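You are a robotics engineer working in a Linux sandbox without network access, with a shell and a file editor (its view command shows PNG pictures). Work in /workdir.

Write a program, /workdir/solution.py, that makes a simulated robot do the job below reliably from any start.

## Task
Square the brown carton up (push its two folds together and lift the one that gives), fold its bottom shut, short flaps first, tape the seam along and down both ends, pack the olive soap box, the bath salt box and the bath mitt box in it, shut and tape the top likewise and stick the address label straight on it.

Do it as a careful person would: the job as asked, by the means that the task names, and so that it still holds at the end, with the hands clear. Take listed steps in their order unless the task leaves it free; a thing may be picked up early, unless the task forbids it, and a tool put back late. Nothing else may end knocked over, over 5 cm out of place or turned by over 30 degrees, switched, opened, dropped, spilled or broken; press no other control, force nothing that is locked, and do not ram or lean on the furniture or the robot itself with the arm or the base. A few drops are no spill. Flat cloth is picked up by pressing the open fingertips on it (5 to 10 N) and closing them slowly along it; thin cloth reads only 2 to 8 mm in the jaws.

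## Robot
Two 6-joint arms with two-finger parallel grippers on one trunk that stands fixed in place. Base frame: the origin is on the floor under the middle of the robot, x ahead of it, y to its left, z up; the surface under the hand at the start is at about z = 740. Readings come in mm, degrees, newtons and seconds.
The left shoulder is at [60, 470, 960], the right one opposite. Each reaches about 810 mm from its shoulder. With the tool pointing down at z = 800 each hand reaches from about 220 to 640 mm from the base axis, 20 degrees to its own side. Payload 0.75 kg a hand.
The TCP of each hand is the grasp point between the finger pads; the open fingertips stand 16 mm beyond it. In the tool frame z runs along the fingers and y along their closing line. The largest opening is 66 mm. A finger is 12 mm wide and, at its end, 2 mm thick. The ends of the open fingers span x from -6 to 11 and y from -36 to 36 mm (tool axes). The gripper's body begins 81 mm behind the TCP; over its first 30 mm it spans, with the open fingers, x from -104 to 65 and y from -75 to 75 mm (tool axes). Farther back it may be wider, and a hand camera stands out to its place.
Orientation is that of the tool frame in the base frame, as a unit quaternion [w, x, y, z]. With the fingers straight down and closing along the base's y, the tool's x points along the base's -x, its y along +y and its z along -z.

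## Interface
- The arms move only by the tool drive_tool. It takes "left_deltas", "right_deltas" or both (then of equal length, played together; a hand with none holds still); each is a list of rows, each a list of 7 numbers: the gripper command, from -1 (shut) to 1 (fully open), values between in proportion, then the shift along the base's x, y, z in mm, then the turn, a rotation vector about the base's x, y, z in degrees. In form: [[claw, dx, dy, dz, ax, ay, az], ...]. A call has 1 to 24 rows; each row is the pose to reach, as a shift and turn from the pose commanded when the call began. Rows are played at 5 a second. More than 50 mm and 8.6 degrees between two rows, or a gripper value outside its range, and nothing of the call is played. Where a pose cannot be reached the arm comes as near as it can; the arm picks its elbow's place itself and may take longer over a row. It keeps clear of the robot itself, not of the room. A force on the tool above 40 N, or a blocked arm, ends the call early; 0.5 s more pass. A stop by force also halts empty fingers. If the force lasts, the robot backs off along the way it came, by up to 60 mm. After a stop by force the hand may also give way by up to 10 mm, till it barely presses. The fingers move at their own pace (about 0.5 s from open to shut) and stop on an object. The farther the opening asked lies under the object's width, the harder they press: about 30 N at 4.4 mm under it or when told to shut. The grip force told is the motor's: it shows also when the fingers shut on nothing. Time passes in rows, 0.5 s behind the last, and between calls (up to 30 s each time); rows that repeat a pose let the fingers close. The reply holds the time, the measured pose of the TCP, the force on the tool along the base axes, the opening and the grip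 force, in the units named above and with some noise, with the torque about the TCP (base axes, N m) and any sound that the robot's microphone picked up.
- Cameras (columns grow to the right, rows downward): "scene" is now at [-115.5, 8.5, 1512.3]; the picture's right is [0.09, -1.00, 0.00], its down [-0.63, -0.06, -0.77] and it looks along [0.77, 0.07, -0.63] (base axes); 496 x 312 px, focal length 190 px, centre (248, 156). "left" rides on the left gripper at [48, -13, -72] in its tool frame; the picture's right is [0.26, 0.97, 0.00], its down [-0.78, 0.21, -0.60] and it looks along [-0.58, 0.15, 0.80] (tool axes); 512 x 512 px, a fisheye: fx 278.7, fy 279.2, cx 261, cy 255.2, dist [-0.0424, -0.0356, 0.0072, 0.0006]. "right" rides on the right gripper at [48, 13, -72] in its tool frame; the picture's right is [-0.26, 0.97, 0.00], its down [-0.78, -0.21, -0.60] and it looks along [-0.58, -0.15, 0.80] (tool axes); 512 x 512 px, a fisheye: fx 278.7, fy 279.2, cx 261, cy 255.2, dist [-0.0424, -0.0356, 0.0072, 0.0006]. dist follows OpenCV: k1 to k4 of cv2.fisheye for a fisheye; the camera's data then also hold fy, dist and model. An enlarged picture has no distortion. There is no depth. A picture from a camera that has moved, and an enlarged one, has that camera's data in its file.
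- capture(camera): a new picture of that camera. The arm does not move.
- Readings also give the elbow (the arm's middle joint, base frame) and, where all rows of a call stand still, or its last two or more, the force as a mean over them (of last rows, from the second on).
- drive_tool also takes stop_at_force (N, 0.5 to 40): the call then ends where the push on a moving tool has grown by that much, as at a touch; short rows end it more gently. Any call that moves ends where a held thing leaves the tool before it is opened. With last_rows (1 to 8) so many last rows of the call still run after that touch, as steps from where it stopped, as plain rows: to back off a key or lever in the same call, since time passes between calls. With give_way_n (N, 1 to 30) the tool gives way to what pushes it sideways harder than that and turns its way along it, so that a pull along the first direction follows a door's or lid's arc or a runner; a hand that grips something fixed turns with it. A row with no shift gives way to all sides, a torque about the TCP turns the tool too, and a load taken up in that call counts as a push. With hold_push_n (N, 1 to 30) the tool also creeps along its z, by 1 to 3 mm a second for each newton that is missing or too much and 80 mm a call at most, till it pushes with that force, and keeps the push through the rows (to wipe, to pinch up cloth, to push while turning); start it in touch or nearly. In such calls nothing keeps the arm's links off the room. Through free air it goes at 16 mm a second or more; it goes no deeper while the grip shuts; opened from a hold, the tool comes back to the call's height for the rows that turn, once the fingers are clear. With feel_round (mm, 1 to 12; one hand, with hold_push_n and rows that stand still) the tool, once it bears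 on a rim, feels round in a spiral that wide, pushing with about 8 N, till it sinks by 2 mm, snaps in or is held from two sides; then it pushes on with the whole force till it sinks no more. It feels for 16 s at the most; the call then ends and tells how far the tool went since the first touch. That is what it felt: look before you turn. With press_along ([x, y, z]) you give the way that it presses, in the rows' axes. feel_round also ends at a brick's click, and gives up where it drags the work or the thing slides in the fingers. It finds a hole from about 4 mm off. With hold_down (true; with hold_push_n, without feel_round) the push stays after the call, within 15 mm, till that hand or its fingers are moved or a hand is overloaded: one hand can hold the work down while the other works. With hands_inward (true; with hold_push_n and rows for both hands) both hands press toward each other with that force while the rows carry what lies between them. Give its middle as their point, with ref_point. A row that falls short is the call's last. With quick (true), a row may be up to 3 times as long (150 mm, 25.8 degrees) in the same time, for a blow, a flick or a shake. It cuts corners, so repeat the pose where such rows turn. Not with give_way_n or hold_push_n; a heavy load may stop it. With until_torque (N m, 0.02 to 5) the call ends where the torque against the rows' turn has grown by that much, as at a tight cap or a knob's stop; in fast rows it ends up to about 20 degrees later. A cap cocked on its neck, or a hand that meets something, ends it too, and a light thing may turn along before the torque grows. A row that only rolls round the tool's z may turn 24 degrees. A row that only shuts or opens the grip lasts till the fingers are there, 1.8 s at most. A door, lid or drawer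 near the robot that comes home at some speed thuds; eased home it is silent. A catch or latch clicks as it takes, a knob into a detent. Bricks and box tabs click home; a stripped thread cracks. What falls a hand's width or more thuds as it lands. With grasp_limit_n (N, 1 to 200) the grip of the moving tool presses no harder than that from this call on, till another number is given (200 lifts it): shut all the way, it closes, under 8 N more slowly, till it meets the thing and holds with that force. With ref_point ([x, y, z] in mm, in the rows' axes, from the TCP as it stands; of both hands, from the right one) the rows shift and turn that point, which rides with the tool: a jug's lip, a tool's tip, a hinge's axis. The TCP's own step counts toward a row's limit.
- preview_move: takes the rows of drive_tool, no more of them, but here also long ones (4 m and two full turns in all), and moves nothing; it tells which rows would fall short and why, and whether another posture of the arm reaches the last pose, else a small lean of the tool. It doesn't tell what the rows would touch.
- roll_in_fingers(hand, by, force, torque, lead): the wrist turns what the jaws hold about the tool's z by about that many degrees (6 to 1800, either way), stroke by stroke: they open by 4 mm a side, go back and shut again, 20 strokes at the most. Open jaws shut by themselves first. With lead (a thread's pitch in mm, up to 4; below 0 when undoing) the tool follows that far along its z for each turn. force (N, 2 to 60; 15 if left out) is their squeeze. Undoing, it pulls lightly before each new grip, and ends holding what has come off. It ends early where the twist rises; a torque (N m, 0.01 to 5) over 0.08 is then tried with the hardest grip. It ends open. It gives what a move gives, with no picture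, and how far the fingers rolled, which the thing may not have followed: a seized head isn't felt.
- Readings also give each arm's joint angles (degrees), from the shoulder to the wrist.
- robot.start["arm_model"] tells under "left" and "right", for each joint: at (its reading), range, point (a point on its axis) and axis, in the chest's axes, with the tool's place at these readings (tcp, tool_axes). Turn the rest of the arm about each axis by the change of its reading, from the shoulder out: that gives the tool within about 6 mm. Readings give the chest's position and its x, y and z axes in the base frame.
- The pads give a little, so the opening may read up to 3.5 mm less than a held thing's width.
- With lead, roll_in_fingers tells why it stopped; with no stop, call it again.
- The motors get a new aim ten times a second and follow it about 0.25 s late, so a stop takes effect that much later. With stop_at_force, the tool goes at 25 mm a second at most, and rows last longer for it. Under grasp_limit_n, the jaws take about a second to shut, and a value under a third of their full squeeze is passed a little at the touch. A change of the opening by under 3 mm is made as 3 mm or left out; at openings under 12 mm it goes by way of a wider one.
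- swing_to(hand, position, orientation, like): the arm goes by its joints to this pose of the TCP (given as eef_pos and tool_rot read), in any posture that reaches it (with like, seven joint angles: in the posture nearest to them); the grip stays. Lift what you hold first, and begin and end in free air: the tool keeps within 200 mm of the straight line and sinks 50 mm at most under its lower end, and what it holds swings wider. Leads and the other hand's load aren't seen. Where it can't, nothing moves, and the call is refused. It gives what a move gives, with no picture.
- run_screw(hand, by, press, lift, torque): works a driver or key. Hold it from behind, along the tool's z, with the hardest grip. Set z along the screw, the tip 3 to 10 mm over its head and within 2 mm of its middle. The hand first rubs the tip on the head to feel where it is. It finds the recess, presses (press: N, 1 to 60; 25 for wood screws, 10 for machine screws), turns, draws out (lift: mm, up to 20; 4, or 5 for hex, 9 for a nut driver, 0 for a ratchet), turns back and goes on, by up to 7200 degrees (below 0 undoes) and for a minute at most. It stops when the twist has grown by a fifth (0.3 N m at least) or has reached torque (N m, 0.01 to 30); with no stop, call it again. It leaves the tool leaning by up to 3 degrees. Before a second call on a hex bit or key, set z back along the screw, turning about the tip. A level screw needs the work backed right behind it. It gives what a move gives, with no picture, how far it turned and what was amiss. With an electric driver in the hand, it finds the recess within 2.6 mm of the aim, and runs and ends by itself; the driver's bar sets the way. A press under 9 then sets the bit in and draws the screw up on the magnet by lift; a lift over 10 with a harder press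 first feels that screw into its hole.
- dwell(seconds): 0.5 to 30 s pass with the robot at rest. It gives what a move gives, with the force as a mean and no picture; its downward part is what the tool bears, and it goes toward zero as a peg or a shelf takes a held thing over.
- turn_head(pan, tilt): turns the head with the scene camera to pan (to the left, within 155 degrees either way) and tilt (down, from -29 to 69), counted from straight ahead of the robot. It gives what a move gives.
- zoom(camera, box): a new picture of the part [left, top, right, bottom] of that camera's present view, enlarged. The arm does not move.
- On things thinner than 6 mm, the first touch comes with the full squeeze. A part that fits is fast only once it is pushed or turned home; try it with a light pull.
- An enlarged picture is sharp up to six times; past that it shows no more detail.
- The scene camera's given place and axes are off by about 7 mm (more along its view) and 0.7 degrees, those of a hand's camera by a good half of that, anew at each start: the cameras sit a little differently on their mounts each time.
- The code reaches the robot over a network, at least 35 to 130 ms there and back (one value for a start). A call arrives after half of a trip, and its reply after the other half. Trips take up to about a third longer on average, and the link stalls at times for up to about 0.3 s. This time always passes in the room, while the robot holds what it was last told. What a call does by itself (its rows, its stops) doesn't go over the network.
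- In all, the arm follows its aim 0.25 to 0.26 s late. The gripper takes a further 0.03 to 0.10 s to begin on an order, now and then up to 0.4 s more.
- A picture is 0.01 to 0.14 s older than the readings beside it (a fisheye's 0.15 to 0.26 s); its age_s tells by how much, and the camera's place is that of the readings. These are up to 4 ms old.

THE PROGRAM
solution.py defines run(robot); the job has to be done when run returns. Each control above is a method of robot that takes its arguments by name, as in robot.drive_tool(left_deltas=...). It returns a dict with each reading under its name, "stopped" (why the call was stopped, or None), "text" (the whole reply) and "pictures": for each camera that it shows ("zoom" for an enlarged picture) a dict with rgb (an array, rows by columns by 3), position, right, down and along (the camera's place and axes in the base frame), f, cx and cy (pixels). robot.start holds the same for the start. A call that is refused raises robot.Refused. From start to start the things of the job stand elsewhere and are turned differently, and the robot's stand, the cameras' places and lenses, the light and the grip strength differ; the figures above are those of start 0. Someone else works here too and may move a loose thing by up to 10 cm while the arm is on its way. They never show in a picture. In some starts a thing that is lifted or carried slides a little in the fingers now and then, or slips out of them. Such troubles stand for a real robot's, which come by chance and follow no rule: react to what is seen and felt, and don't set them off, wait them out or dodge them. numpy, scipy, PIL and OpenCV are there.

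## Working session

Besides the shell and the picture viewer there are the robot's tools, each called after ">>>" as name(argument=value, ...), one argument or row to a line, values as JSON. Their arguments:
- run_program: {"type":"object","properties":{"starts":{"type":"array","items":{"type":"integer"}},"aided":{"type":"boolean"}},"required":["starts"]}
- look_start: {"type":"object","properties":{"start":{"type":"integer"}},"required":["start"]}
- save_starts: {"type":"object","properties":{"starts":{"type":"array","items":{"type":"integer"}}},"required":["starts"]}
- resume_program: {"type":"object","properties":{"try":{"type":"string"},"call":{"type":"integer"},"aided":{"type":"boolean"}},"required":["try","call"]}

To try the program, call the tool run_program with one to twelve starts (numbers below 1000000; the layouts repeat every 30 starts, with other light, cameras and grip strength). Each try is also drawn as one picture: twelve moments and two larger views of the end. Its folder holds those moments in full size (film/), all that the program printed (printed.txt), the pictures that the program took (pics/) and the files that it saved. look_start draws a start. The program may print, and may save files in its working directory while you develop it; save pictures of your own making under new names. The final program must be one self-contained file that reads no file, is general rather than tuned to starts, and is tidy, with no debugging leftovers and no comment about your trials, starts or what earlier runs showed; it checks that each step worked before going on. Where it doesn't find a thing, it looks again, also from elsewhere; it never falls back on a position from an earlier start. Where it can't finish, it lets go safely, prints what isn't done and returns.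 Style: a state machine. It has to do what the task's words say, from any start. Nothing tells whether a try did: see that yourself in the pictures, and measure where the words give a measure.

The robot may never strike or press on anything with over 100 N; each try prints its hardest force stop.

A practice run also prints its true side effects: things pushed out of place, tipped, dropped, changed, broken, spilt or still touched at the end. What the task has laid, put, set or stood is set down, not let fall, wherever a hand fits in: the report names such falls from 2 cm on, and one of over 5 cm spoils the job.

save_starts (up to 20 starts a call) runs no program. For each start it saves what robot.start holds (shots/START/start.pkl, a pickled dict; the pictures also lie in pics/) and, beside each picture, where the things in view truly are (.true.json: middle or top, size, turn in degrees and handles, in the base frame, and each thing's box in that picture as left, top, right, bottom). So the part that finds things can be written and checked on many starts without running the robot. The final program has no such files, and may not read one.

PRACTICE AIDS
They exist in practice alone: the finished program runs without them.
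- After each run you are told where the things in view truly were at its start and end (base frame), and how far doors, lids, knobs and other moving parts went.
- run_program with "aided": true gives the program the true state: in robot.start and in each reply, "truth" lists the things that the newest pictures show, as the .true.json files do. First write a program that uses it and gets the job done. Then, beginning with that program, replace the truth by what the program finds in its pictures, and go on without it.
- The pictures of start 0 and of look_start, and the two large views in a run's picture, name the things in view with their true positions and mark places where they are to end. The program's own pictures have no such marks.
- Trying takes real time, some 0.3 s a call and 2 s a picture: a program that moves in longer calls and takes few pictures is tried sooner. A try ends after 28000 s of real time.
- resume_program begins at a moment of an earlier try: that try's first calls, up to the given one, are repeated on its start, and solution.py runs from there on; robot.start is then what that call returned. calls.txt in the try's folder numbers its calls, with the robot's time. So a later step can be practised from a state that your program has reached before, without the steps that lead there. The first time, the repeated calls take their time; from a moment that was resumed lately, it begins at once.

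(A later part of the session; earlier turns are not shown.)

```bash
cd /workdir; ls; wc -l src/*.py dev.py tools/*
```

```text
__pycache__
dev.py
lib.py
lib2.py
pics
runs
shots
solution.py
src
start0
tools
v
   492 src/a_base.py
   263 src/b_model.py
   440 src/c_eye.py
  1013 src/c_job.py
   132 dev.py
     3 tools/brief.sh
    26 tools/cal.py
    14 tools/dat.py
    28 tools/dry.py
   132 tools/dry2.py
     2 tools/dryall.sh
     7 tools/dryres.py
     8 tools/drysol.py
     7 tools/ed.py
    31 tools/fitj.py
    19 tools/fitj2.py
    21 tools/fitk.py
    17 tools/lanes.py
     6 tools/last.sh
    22 tools/maps.py
    18 tools/mont.py
    20 tools/plan.py
    20 tools/rec.py
    16 tools/sag.py
    18 tools/scan.py
    10 tools/summ.py
    40 tools/tips.py
    19 tools/vis.py
  2844 total
```

```bash
cd /workdir; cat src/a_base.py
```

```text
"""Squares a flat carton, tapes its bottom, packs three boxes, tapes its top and labels it.

Millimetres, degrees and newtons throughout, in the robot's base frame.
"""
import itertools
import math
import re
from collections import Counter
from contextlib import suppress
from dataclasses import dataclass, field, replace
from functools import cached_property

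import cv2
import numpy as np
from scipy.optimize import least_squares
from scipy.spatial.transform import Rotation

# ---------------------------------------------------------------- geometry

EX, EY, EZ = np.eye(3)
LEFT, RIGHT = "left", "right"


class Trouble(Exception):
    """A step cannot be done as things stand."""


def vec(*values):
    return np.array(values, float)


def norm(v):
    return float(np.linalg.norm(v))


def unit(v):
    return np.asarray(v, float) / norm(v)


def sin(angle):
    return math.sin(math.radians(angle))


def cos(angle):
    return math.cos(math.radians(angle))


def heading(angle):
    return vec(cos(angle), sin(angle), 0)


def bearing(v):
    return math.degrees(math.atan2(v[1], v[0]))


def wrap(angle, period=360.0):
    return (angle + period / 2) % period - period / 2


def turn_by(rotvec):
    return Rotation.from_rotvec(rotvec, degrees=True).as_matrix()


def turn(axis, angle):
    return turn_by(unit(axis) * angle)


def turn_between(start, end):
    return Rotation.from_matrix(end @ start.T).as_rotvec(degrees=True)


def tool(azimuth, tilt, roll=0.0):
    """Fingers down, their tips swung out by tilt toward azimuth, rolled about themselves."""
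    return turn(EZ, azimuth) @ turn(EY, 180 - tilt) @ turn(EZ, roll)


def tool_along(fingers, closing):
    z = unit(fingers)
    y = unit(closing - z * (z @ closing))
    return np.column_stack([np.cross(y, z), y, z])


def tool_leaning(direction, lean, sideways=0.0, closing=None):
    """Fingers down, their tips swung by lean along direction and by sideways to the left of it."""
    left = np.cross(EZ, direction)
    fingers = (sin(lean) * direction - cos(lean) * EZ) * cos(sideways) + sin(sideways) * left
    return tool_along(fingers, direction * cos(lean) + EZ * sin(lean) if closing is None else closing)


def rolled(rot, angle):
    return rot @ turn(EZ, angle)


def wrench(force, lever=(0, 0, 0)):
    return np.concatenate([force, np.cross(lever, force)])


# ---------------------------------------------------------------- arms

TABLE = 740.0
TIP = 16.0
OPENING = 66.0
SHUT, OPEN = -1.0, 1.0
UPPER_ARM, FOREARM, ELBOW_OFFSET = 305.9, 300.0, 11.31
PAD_MIDDLE = vec(3.3, 0, 0)
HAND = vec(0, 0, 199.7) + PAD_MIDDLE
JOINT_LOW, JOINT_HIGH = vec(-175, -102, 14, -172, -103, -172), vec(175, 69, 176, 172, 124, 172)
JOINT_STIFFNESS = vec(55, 265, 227, 25, 110, 10) * math.radians(1) * 1000
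JOINT_STEP = vec(7, 7, 10, 14, 10, 16)
EASY_BEND, LEAST_BEND = 54.0, 36.0
MAX_ROWS = 24
NO_LOAD = np.zeros(6)
TRUNK_EDGE_X, TRUNK_EDGE_Z = 167.0, 825.0
HAND_BALLS = np.array([(0, 40, -72, 55), (0, -40, -72, 55), (-91, 0, -108, 39), (0, 0, -152, 58), (0, 0, -195, 44)])
HAND_CORNERS = np.array([(x, side * y, z) for x, y in ((-104, 22), (-28, 66), (28, 66), (65, 26)) for side in (-1, 1) for z in (-81, -100, -120)])


def hand_balls(aim):
    return aim.pos + (HAND_BALLS[:, :3] - PAD_MIDDLE) @ aim.rot.T


def trunk_gap(aim):
    beyond = np.maximum(hand_balls(aim)[:, [0, 2]] - (TRUNK_EDGE_X, TRUNK_EDGE_Z), 0)
    return np.min(np.hypot(*beyond.T) - HAND_BALLS[:, 3])


def hand_gap(one, other):
    distances = np.linalg.norm(hand_balls(one)[:, None] - hand_balls(other), axis=2)
    return np.min(distances - HAND_BALLS[:, 3:] - HAND_BALLS[:, 3])


def jaws(width):
    return float(np.clip(2 * width / OPENING - 1, SHUT, OPEN))


@dataclass
class Aim:
    """A waypoint: TCP pose, grip and the wrench that the hand exerts. None keeps the last value."""
    pos: np.ndarray = None
    rot: np.ndarray = None
    grip: float = None
    load: np.ndarray = None

    def after(self, last):
        pairs = zip(vars(self).values(), vars(last).values())
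        return Aim(*(old if new is None else new for new, old in pairs))

    def toward(self, other, share):
        return Aim(self.pos + share * (other.pos - self.pos),
                   turn_by(share * turn_between(self.rot, other.rot)) @ self.rot,
                   other.grip, self.load + share * (other.load - self.load))


def filled_in(aims, last):
    """The aims, with more between those that lie far apart."""
    for i, aim in enumerate(aims):
        aim = aim.after(last)
        count = math.ceil(max(norm(aim.pos - last.pos) / 50, norm(turn_between(last.rot, aim.rot)) / 15)) if i else 1
        yield from (last.toward(aim, j / count) for j in range(1, count))
        yield (last := aim)


def tip_at(point, rot, force=(0, 0, 0), grip=None):
    """Aim that puts the fingertips at point, where they exert force."""
    lever = TIP * rot[:, 2]
    return Aim(point - lever, rot, grip, wrench(np.asarray(force, float), lever))


class Arm:
    """Kinematics of one arm, and the commands that make up for its sag, friction and softness.

    Poses and joint angles are the true ones, which lie by offset off those that the robot reads.
    """

    def __init__(self, side):
        self.side = side
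        self.sign = 1 if side == RIGHT else -1
        self.shoulder = vec(60, -470 * self.sign, 960)
        self.pos = self.rot = self.joints = self.width = self.reading = None
        self.aim = self.planned = self.commanded = self.sent = None
        self.offset, self.drag, self.trim = np.zeros((3, 6))
        self.trunk_due = 6.0

    def read(self, reply):
        w, x, y, z = reply[self.side + "_tool_rot"]
        self.reading = (np.array(reply[self.side + "_eef_pos"], float), Rotation.from_quat([x, y, z, w]).as_matrix(),
                        np.delete(np.array(reply[self.side + "_joint angles"], float), 2))
        self.width = reply[self.side + "_width"]
        self.pos, self.rot, self.joints = self.true_state(self.reading, self.offset)

    def true_state(self, reading, offset):
        pos, rot, q = reading
        (read_pos, read_rot), (true_pos, true_rot) = self.chain(q)[:2], self.chain(q + offset)[:2]
        return pos + rot @ PAD_MIDDLE + true_pos - read_pos, true_rot @ read_rot.T @ rot, q + offset

    def as_read(self, q):
        return Aim(*self.chain(q - self.offset)[:2])

    def as_sent(self, q):
        read = self.as_read(q)
        return read.pos - read.rot @ PAD_MIDDLE, read.rot

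    def read_short(self, point):
        """How much nearer to the trunk the robot believes the hand to be than it is, at point."""
        return max(-self.offset[0] * math.radians(1) * abs(point[1] - self.shoulder[1]), 0)

    def adopt_reading(self, grip):
        self.aim = Aim(self.pos, self.rot, grip, NO_LOAD)
        self.planned = self.commanded = self.joints
        self.sent = self.reading[:2]

    def set_offset(self, offset):
        change, self.offset = offset - self.offset, offset
        self.planned, self.commanded = self.planned + change, self.commanded + change
        self.aim = Aim(*self.chain(self.planned)[:2]).after(self.aim)
        self.pos, self.rot, self.joints = self.true_state(self.reading, offset)

    @property
    def tip(self):
        return self.pos + TIP * self.rot[:, 2]

    @property
    def lag(self):
        return self.aim.pos - self.pos

    def chain(self, q):
        """TCP position and rotation, and each joint's axis and a point on it."""
        base = turn(EZ, self.sign * q[0])
        out, across = base[:, 0], base[:, 1]
        rise, pitch = 90 - ELBOW_OFFSET - q[1], 90 - q[1] - q[2]
        elbow = self.shoulder + UPPER_ARM * (out * cos(rise) + EZ * sin(rise))
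        forearm = base @ turn(EY, -pitch) @ turn(EX, self.sign * q[3])
        wrist = elbow + FOREARM * forearm[:, 0]
        rot = forearm @ turn(EY, q[4] + 90) @ turn(EZ, self.sign * q[5])
        axes = np.array([self.sign * EZ, across, across, self.sign * forearm[:, 0], forearm[:, 1],
                         self.sign * rot[:, 2]])
        points = np.array([self.shoulder, self.shoulder, elbow, wrist, wrist, wrist])
        return wrist + rot @ HAND, rot, axes, points

    def solve(self, pos, rot, near=None, flex_sign=1):
        """Joint angles for a pose, or None; the wrist is bent as it is in near, or else by flex_sign."""
        reach = pos - rot @ HAND - self.shoulder
        span = norm(reach)
        if not 60 < span < UPPER_ARM + FOREARM - 1:
            return None
        lift = math.acos((UPPER_ARM ** 2 + span ** 2 - FOREARM ** 2) / (2 * UPPER_ARM * span))
        bend = math.acos((UPPER_ARM ** 2 + FOREARM ** 2 - span ** 2) / (2 * UPPER_ARM * FOREARM))
        rise = math.degrees(math.asin(reach[2] / span) + lift)
        pitch = rise - 180 + math.degrees(bend)
        local = (turn(EZ, bearing(reach)) @ turn(EY, -pitch)).T @ rot
        options = []
        for side in (flex_sign, -flex_sign):
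            flex = side * math.degrees(math.acos(np.clip(local[0, 2], -1, 1)))
            twist = math.degrees(math.atan2(side * local[1, 2], -side * local[2, 2]))
            roll = bearing(((turn(EX, twist) @ turn(EY, flex + 90)).T @ local)[:, 0])
            options.append(vec(self.sign * bearing(reach), 90 - ELBOW_OFFSET - rise,
                               rise + ELBOW_OFFSET - pitch, self.sign * twist, flex, self.sign * roll))
        q = options[0] if near is None else min(options, key=lambda o: abs(wrap(o[3] - near[3])))
        return q if np.all((JOINT_LOW < q - self.offset) & (q - self.offset < JOINT_HIGH)) else None

    def least_bend(self, aims, flex_sign=1, beside=None):
        """How far the elbow stays bent along aims; 0 if they cannot be followed, or not beside (other arm, its aims).

        The robot keeps its hands off itself by its readings, so there has to be room by these as well as in truth.
        """
        others = [(aim, beside[0].as_read(beside[0].solve(aim.pos, aim.rot))) for aim in beside[1]] if beside else []
        near, least = None, 180.0
        for aim in filled_in(aims, self.aim):
            q = self.solve(aim.pos, aim.rot, near, flex_sign)
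            if q is None or (near is not None and np.abs(q - near).max() > 60):
                return 0.0
            read, angles = self.as_read(q), q - self.offset
            if min(abs(q[4]), abs(angles[4])) < 7 or max(abs(angles[[3, 5]])) > 167:
                return 0.0
            if min(trunk_gap(aim) + 4, trunk_gap(self.as_read(q + self.yielding(q, aim.load)))) < self.trunk_due or any(
                    min(hand_gap(aim, other) + 8, hand_gap(read, other_read)) < 4 for other, other_read in others):
                return 0.0
            near, least = q, min(least, q[2])
        return least

    def halfway(self, aim, q):
        """A high pose on the way to aim, with the wrist turned half the way to q, and its joint angles; or None."""
        middle = (self.joints + q) / 2
        pos, rot = self.chain(middle)[:2]
        height = max(self.pos[2], aim.pos[2], pos[2]) + 30
        for spot in ((self.pos + aim.pos) / 2 + 30 * EX, pos):
            via = replace(aim, pos=np.append(spot[:2], height), rot=rot)
            if (joints := self.solve(via.pos, rot, middle)) is not None:
                return via, joints

    def yielding(self, q, load):
        """How far the joints give under a load."""
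        pos, _, axes, points = self.chain(q)
        return (np.cross(axes, pos - points) @ load[:3] + axes @ load[3:]) / JOINT_STIFFNESS

    def sag_and_friction(self, q):
        _, rot, axes, _ = self.chain(q)
        z, x = axes @ np.cross(EZ, rot[:, 2]), axes @ np.cross(EZ, rot[:, 0])
        upper, fore = sin(q[1] + ELBOW_OFFSET), sin(q[1] + q[2])
        sag = vec(0, 0.948 * upper + 0.78 * fore + 0.132 * z[2] - 0.168, 0.228 * fore + 0.138 * z[2] + 0.168,
                  0.468 * z[3] - 0.048 * x[3] - 0.03, 0.14 * z[4] - 0.077 * x[4] - 0.017, -0.17 * x[5] - 0.02)
        friction = vec(0.13, 0.216 + 0.519 * abs(sag[1]), 0.42, 0.15 + 0.19 * abs(sag[3]), 0.23, 0.14)
        return sag, 0.9 * friction

    def advance(self, aim, q=None):
        """Take aim as the next one, and return the joint angles to command for it."""
        q = self.solve(aim.pos, aim.rot, self.planned) if q is None else q
        if q is None:
            raise Trouble(f"the {self.side} arm cannot reach {np.round(aim.pos)}")
        loaded = q + self.yielding(q, aim.load)
        travel = loaded - self.planned - self.yielding(self.planned, self.aim.load)
        self.drag = np.clip(self.drag + travel / 0.08, -1, 1)
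        self.aim, self.planned = aim, q
        sag, friction = self.sag_and_friction(q)
        return loaded - sag + friction * self.drag + self.trim

    def is_one_row(self, start, end):
        start, end = self.as_read(start), self.as_read(end)
        return norm(end.pos - start.pos) < 45 and norm(turn_between(start.rot, end.rot)) < 7.8

    def deltas(self, rows):
        """Rows of joint angles and grip, in the form that drive_tool takes."""
        (pos, rot), poses = self.sent, [self.as_sent(row[:6]) for row in rows]
        self.commanded, self.sent = rows[-1][:6], poses[-1]
        return [[float(row[6]), *(p - pos).tolist(), *turn_between(rot, r).tolist()] for row, (p, r) in zip(rows, poses)]

    def correct(self):
        """Learn from where the joints have come to rest."""
        q = self.solve(self.pos, self.rot, self.planned)
        error = self.planned - (self.joints if q is None else q)
        for j in np.flatnonzero(np.abs(error) > 0.05):
            if error[j] * self.drag[j] > 0 and abs(self.drag[j]) > 0.5:
                self.trim[j] += np.clip(error[j], -1.5, 1.5)
            else:
                self.drag[j] = 0.8 * np.sign(error[j])


def sample(track, time):
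    index = min(max(math.ceil(time - 1e-9), 1), len(track) - 1)
    share = np.clip(index - time, 0, 1)
    return np.append(track[index, :6] + share * (track[index - 1, :6] - track[index, :6]), track[index, 6])


def eased(tracks, start, end, care):
    """Times along the arms' tracks for one call. A straight elbow that starts abruptly reads as a blow."""
    times = [start, start]
    while times[-1] < end and len(times) < MAX_ROWS + 2:
        rate = 1 / care
        for arm, track in tracks.items():
            before, here, ahead = (sample(track, t)[:6] for t in (times[-2], times[-1], times[-1] + 1))
            step = np.abs(ahead - here) + 1e-9
            speed = max((here[2] - before[2]) * np.sign(ahead[2] - here[2]), 0)
            top_speed = np.interp(here[2], (45, 60, 75, 100), (1.2, 2.4, 4.5, 10)) / care
            rate = min(rate, min(speed + top_speed / 2, top_speed) / step[2], np.min(JOINT_STEP / step))
        while not all(arm.is_one_row(*(sample(track, t)[:6] for t in (times[-1], times[-1] + rate))) for arm, track in tracks.items()):
            rate *= 0.7
        times.append(min(times[-1] + rate, end))
    return times[2:]


class Rig:
    """Both arms of the robot."""

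    def __init__(self, robot):
        self.robot = robot
        self.left, self.right = Arm(LEFT), Arm(RIGHT)
        self.rips = 0
        self.read(robot.start)
        for arm in self.arms:
            arm.adopt_reading(jaws(arm.width))

    @property
    def arms(self):
        return self.left, self.right

    def read(self, reply):
        for arm in self.arms:
            arm.read(reply)
        self.rips += len(re.findall(r"\brip\b", reply["text"]))
        return reply

    def wait(self, seconds):
        parts = math.ceil(seconds / 30)
        for _ in range(parts):
            self.read(self.robot.dwell(seconds=seconds / parts))

    def swing(self, arm, aim, flex_sign=1):
        """Through free air, by the joints."""
        aim = replace(aim.after(arm.aim), grip=arm.aim.grip)
        q = arm.solve(aim.pos, aim.rot, flex_sign=flex_sign)
        if q is None:
            raise Trouble(f"the {arm.side} arm cannot reach {np.round(aim.pos)}")
        self.swing_joints(arm, aim, q)

    def swing_joints(self, arm, aim, q, splits=2):
        """A swing for which the robot finds no way is made in two halves."""
        arm.trim = np.zeros(6)
        arm.commanded = arm.advance(aim, q)
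        arm.sent = pos, rot = arm.as_sent(arm.commanded)
        x, y, z, w = Rotation.from_matrix(rot).as_quat().tolist()
        try:
            stopped = self.read(self.robot.swing_to(hand=arm.side, position=pos.tolist(), orientation=[w, x, y, z],
                                                    like=np.insert(q - arm.offset, 2, 0).tolist()))["stopped"]
        except self.robot.Refused as refusal:
            stopped, halfway = str(refusal), arm.halfway(aim, q)
            if splits and halfway:
                self.swing_joints(arm, *halfway, splits - 1)
                return self.swing_joints(arm, aim, q, splits - 1)
        if stopped:
            self.give_up(stopped)

    def move(self, routes, step=28.0, swivel=6.0, pause=0, **options):
        """Drive the arms along their waypoints together, in rows of at most step and swivel."""
        routes = {arm: route if isinstance(route, list) else [route] for arm, route in routes.items()}
        rows = {arm: [] for arm in routes}
        for i in range(max(map(len, routes.values()))):
            legs = {arm: (arm.aim, route[min(i, len(route) - 1)].after(arm.aim)) for arm, route in routes.items()}
            count = max(max(norm(b.pos - a.pos) / step, norm(turn_between(a.rot, b.rot)) / swivel,
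                            norm(b.load[:3] - a.load[:3]) / 4, 1) for a, b in legs.values())
            count = math.ceil(count - 1e-6)
            for arm, (a, b) in legs.items():
                for j in range(count):
                    rows[arm].append(np.append(arm.advance(a.toward(b, (j + 1) / count)), b.grip))
        self.play({arm: poses + poses[-1:] * pause for arm, poses in rows.items()}, options)

    def play(self, rows, options, care=1):
        """Send rows of joint angles and grip. After a stop by force, go on more gently, twice at most."""
        tracks = {arm: np.array([np.append(arm.commanded, track[0][6]), *track]) for arm, track in rows.items()}
        end, now = len(next(iter(rows.values()))), 0.0
        while now < end:
            times = eased(tracks, now, end, care)
            deltas = {arm.side + "_deltas": arm.deltas([sample(track, t) for t in times]) for arm, track in tracks.items()}
            reply = self.read(self.robot.drive_tool(**deltas, **options))
            forced = re.search(r"row (\d+).*the force on the tool passed", reply["stopped"] or "")
            if forced and care < 4:
                return self.play(self.remainder(tracks, max(int(times[int(forced[1]) - 1]) - 2, 0)), options, 2 * care)
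            for arm in tracks:
                arm.trunk_due += 3 * bool(re.search(arm.side + " hand out of reach.*body", reply["text"]))
            if reply["stopped"] or "out of reach" in reply["text"]:
                self.give_up(reply["stopped"] or "out of reach")
            now = times[-1]

    def remainder(self, tracks, first):
        """Rows that lead both arms from where they were stopped back onto their tracks."""
        count, rows = len(next(iter(tracks.values()))) - first, {}
        for arm in self.arms:
            rest = tracks[arm][first:] if arm in tracks else np.tile(np.append(arm.commanded, arm.aim.grip), (count, 1))
            rows[arm] = [*np.linspace(np.append(arm.joints, rest[0, 6]), rest[0], 4)[1:-1], *rest]
            arm.commanded, arm.sent = arm.joints, arm.reading[:2]
        return rows

    def give_up(self, reason):
        for arm in self.arms:
            arm.adopt_reading(arm.aim.grip)
        raise Trouble(f"a move was stopped ({reason})")

    def go(self, arm, *route, **options):
        self.move({arm: list(route)}, **options)

    def shift(self, arm, offset, **options):
        self.go(arm, Aim(arm.aim.pos + offset), **options)

    def grip(self, arm, grip, **options):
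        self.go(arm, Aim(grip=grip), pause=4, **options)

    def settle(self, *arms, tolerance=1.0):
        for _ in range(4):
            astray = [arm for arm in arms if norm(arm.lag) > tolerance]
            if not astray:
                return
            if any(norm(arm.lag) > 14 for arm in astray):
                self.give_up("something is in the way")
            for arm in astray:
                arm.correct()
            self.move({arm: Aim() for arm in astray})

    def lower(self, arms, most, step=3.0):
        """Sink till the hands, or what they hold, are borne; tells whether it came to that."""
        for _ in range(math.ceil(most / step)):
            before = [arm.pos[2] for arm in arms]
            self.move({arm: Aim(arm.aim.pos - step * EZ) for arm in arms}, pause=1)
            if any(z - arm.pos[2] < 0.35 * step and arm.lag[2] < -3.5 for z, arm in zip(before, arms)):
                return True
        return False

    def press(self, arm, force):
        """Push with the fingertips from where they are."""
        self.go(arm, tip_at(arm.pos + TIP * arm.aim.rot[:, 2], arm.aim.rot, force))

    def relax(self, *arms):
        self.move({arm: Aim(load=NO_LOAD) for arm in arms})
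```

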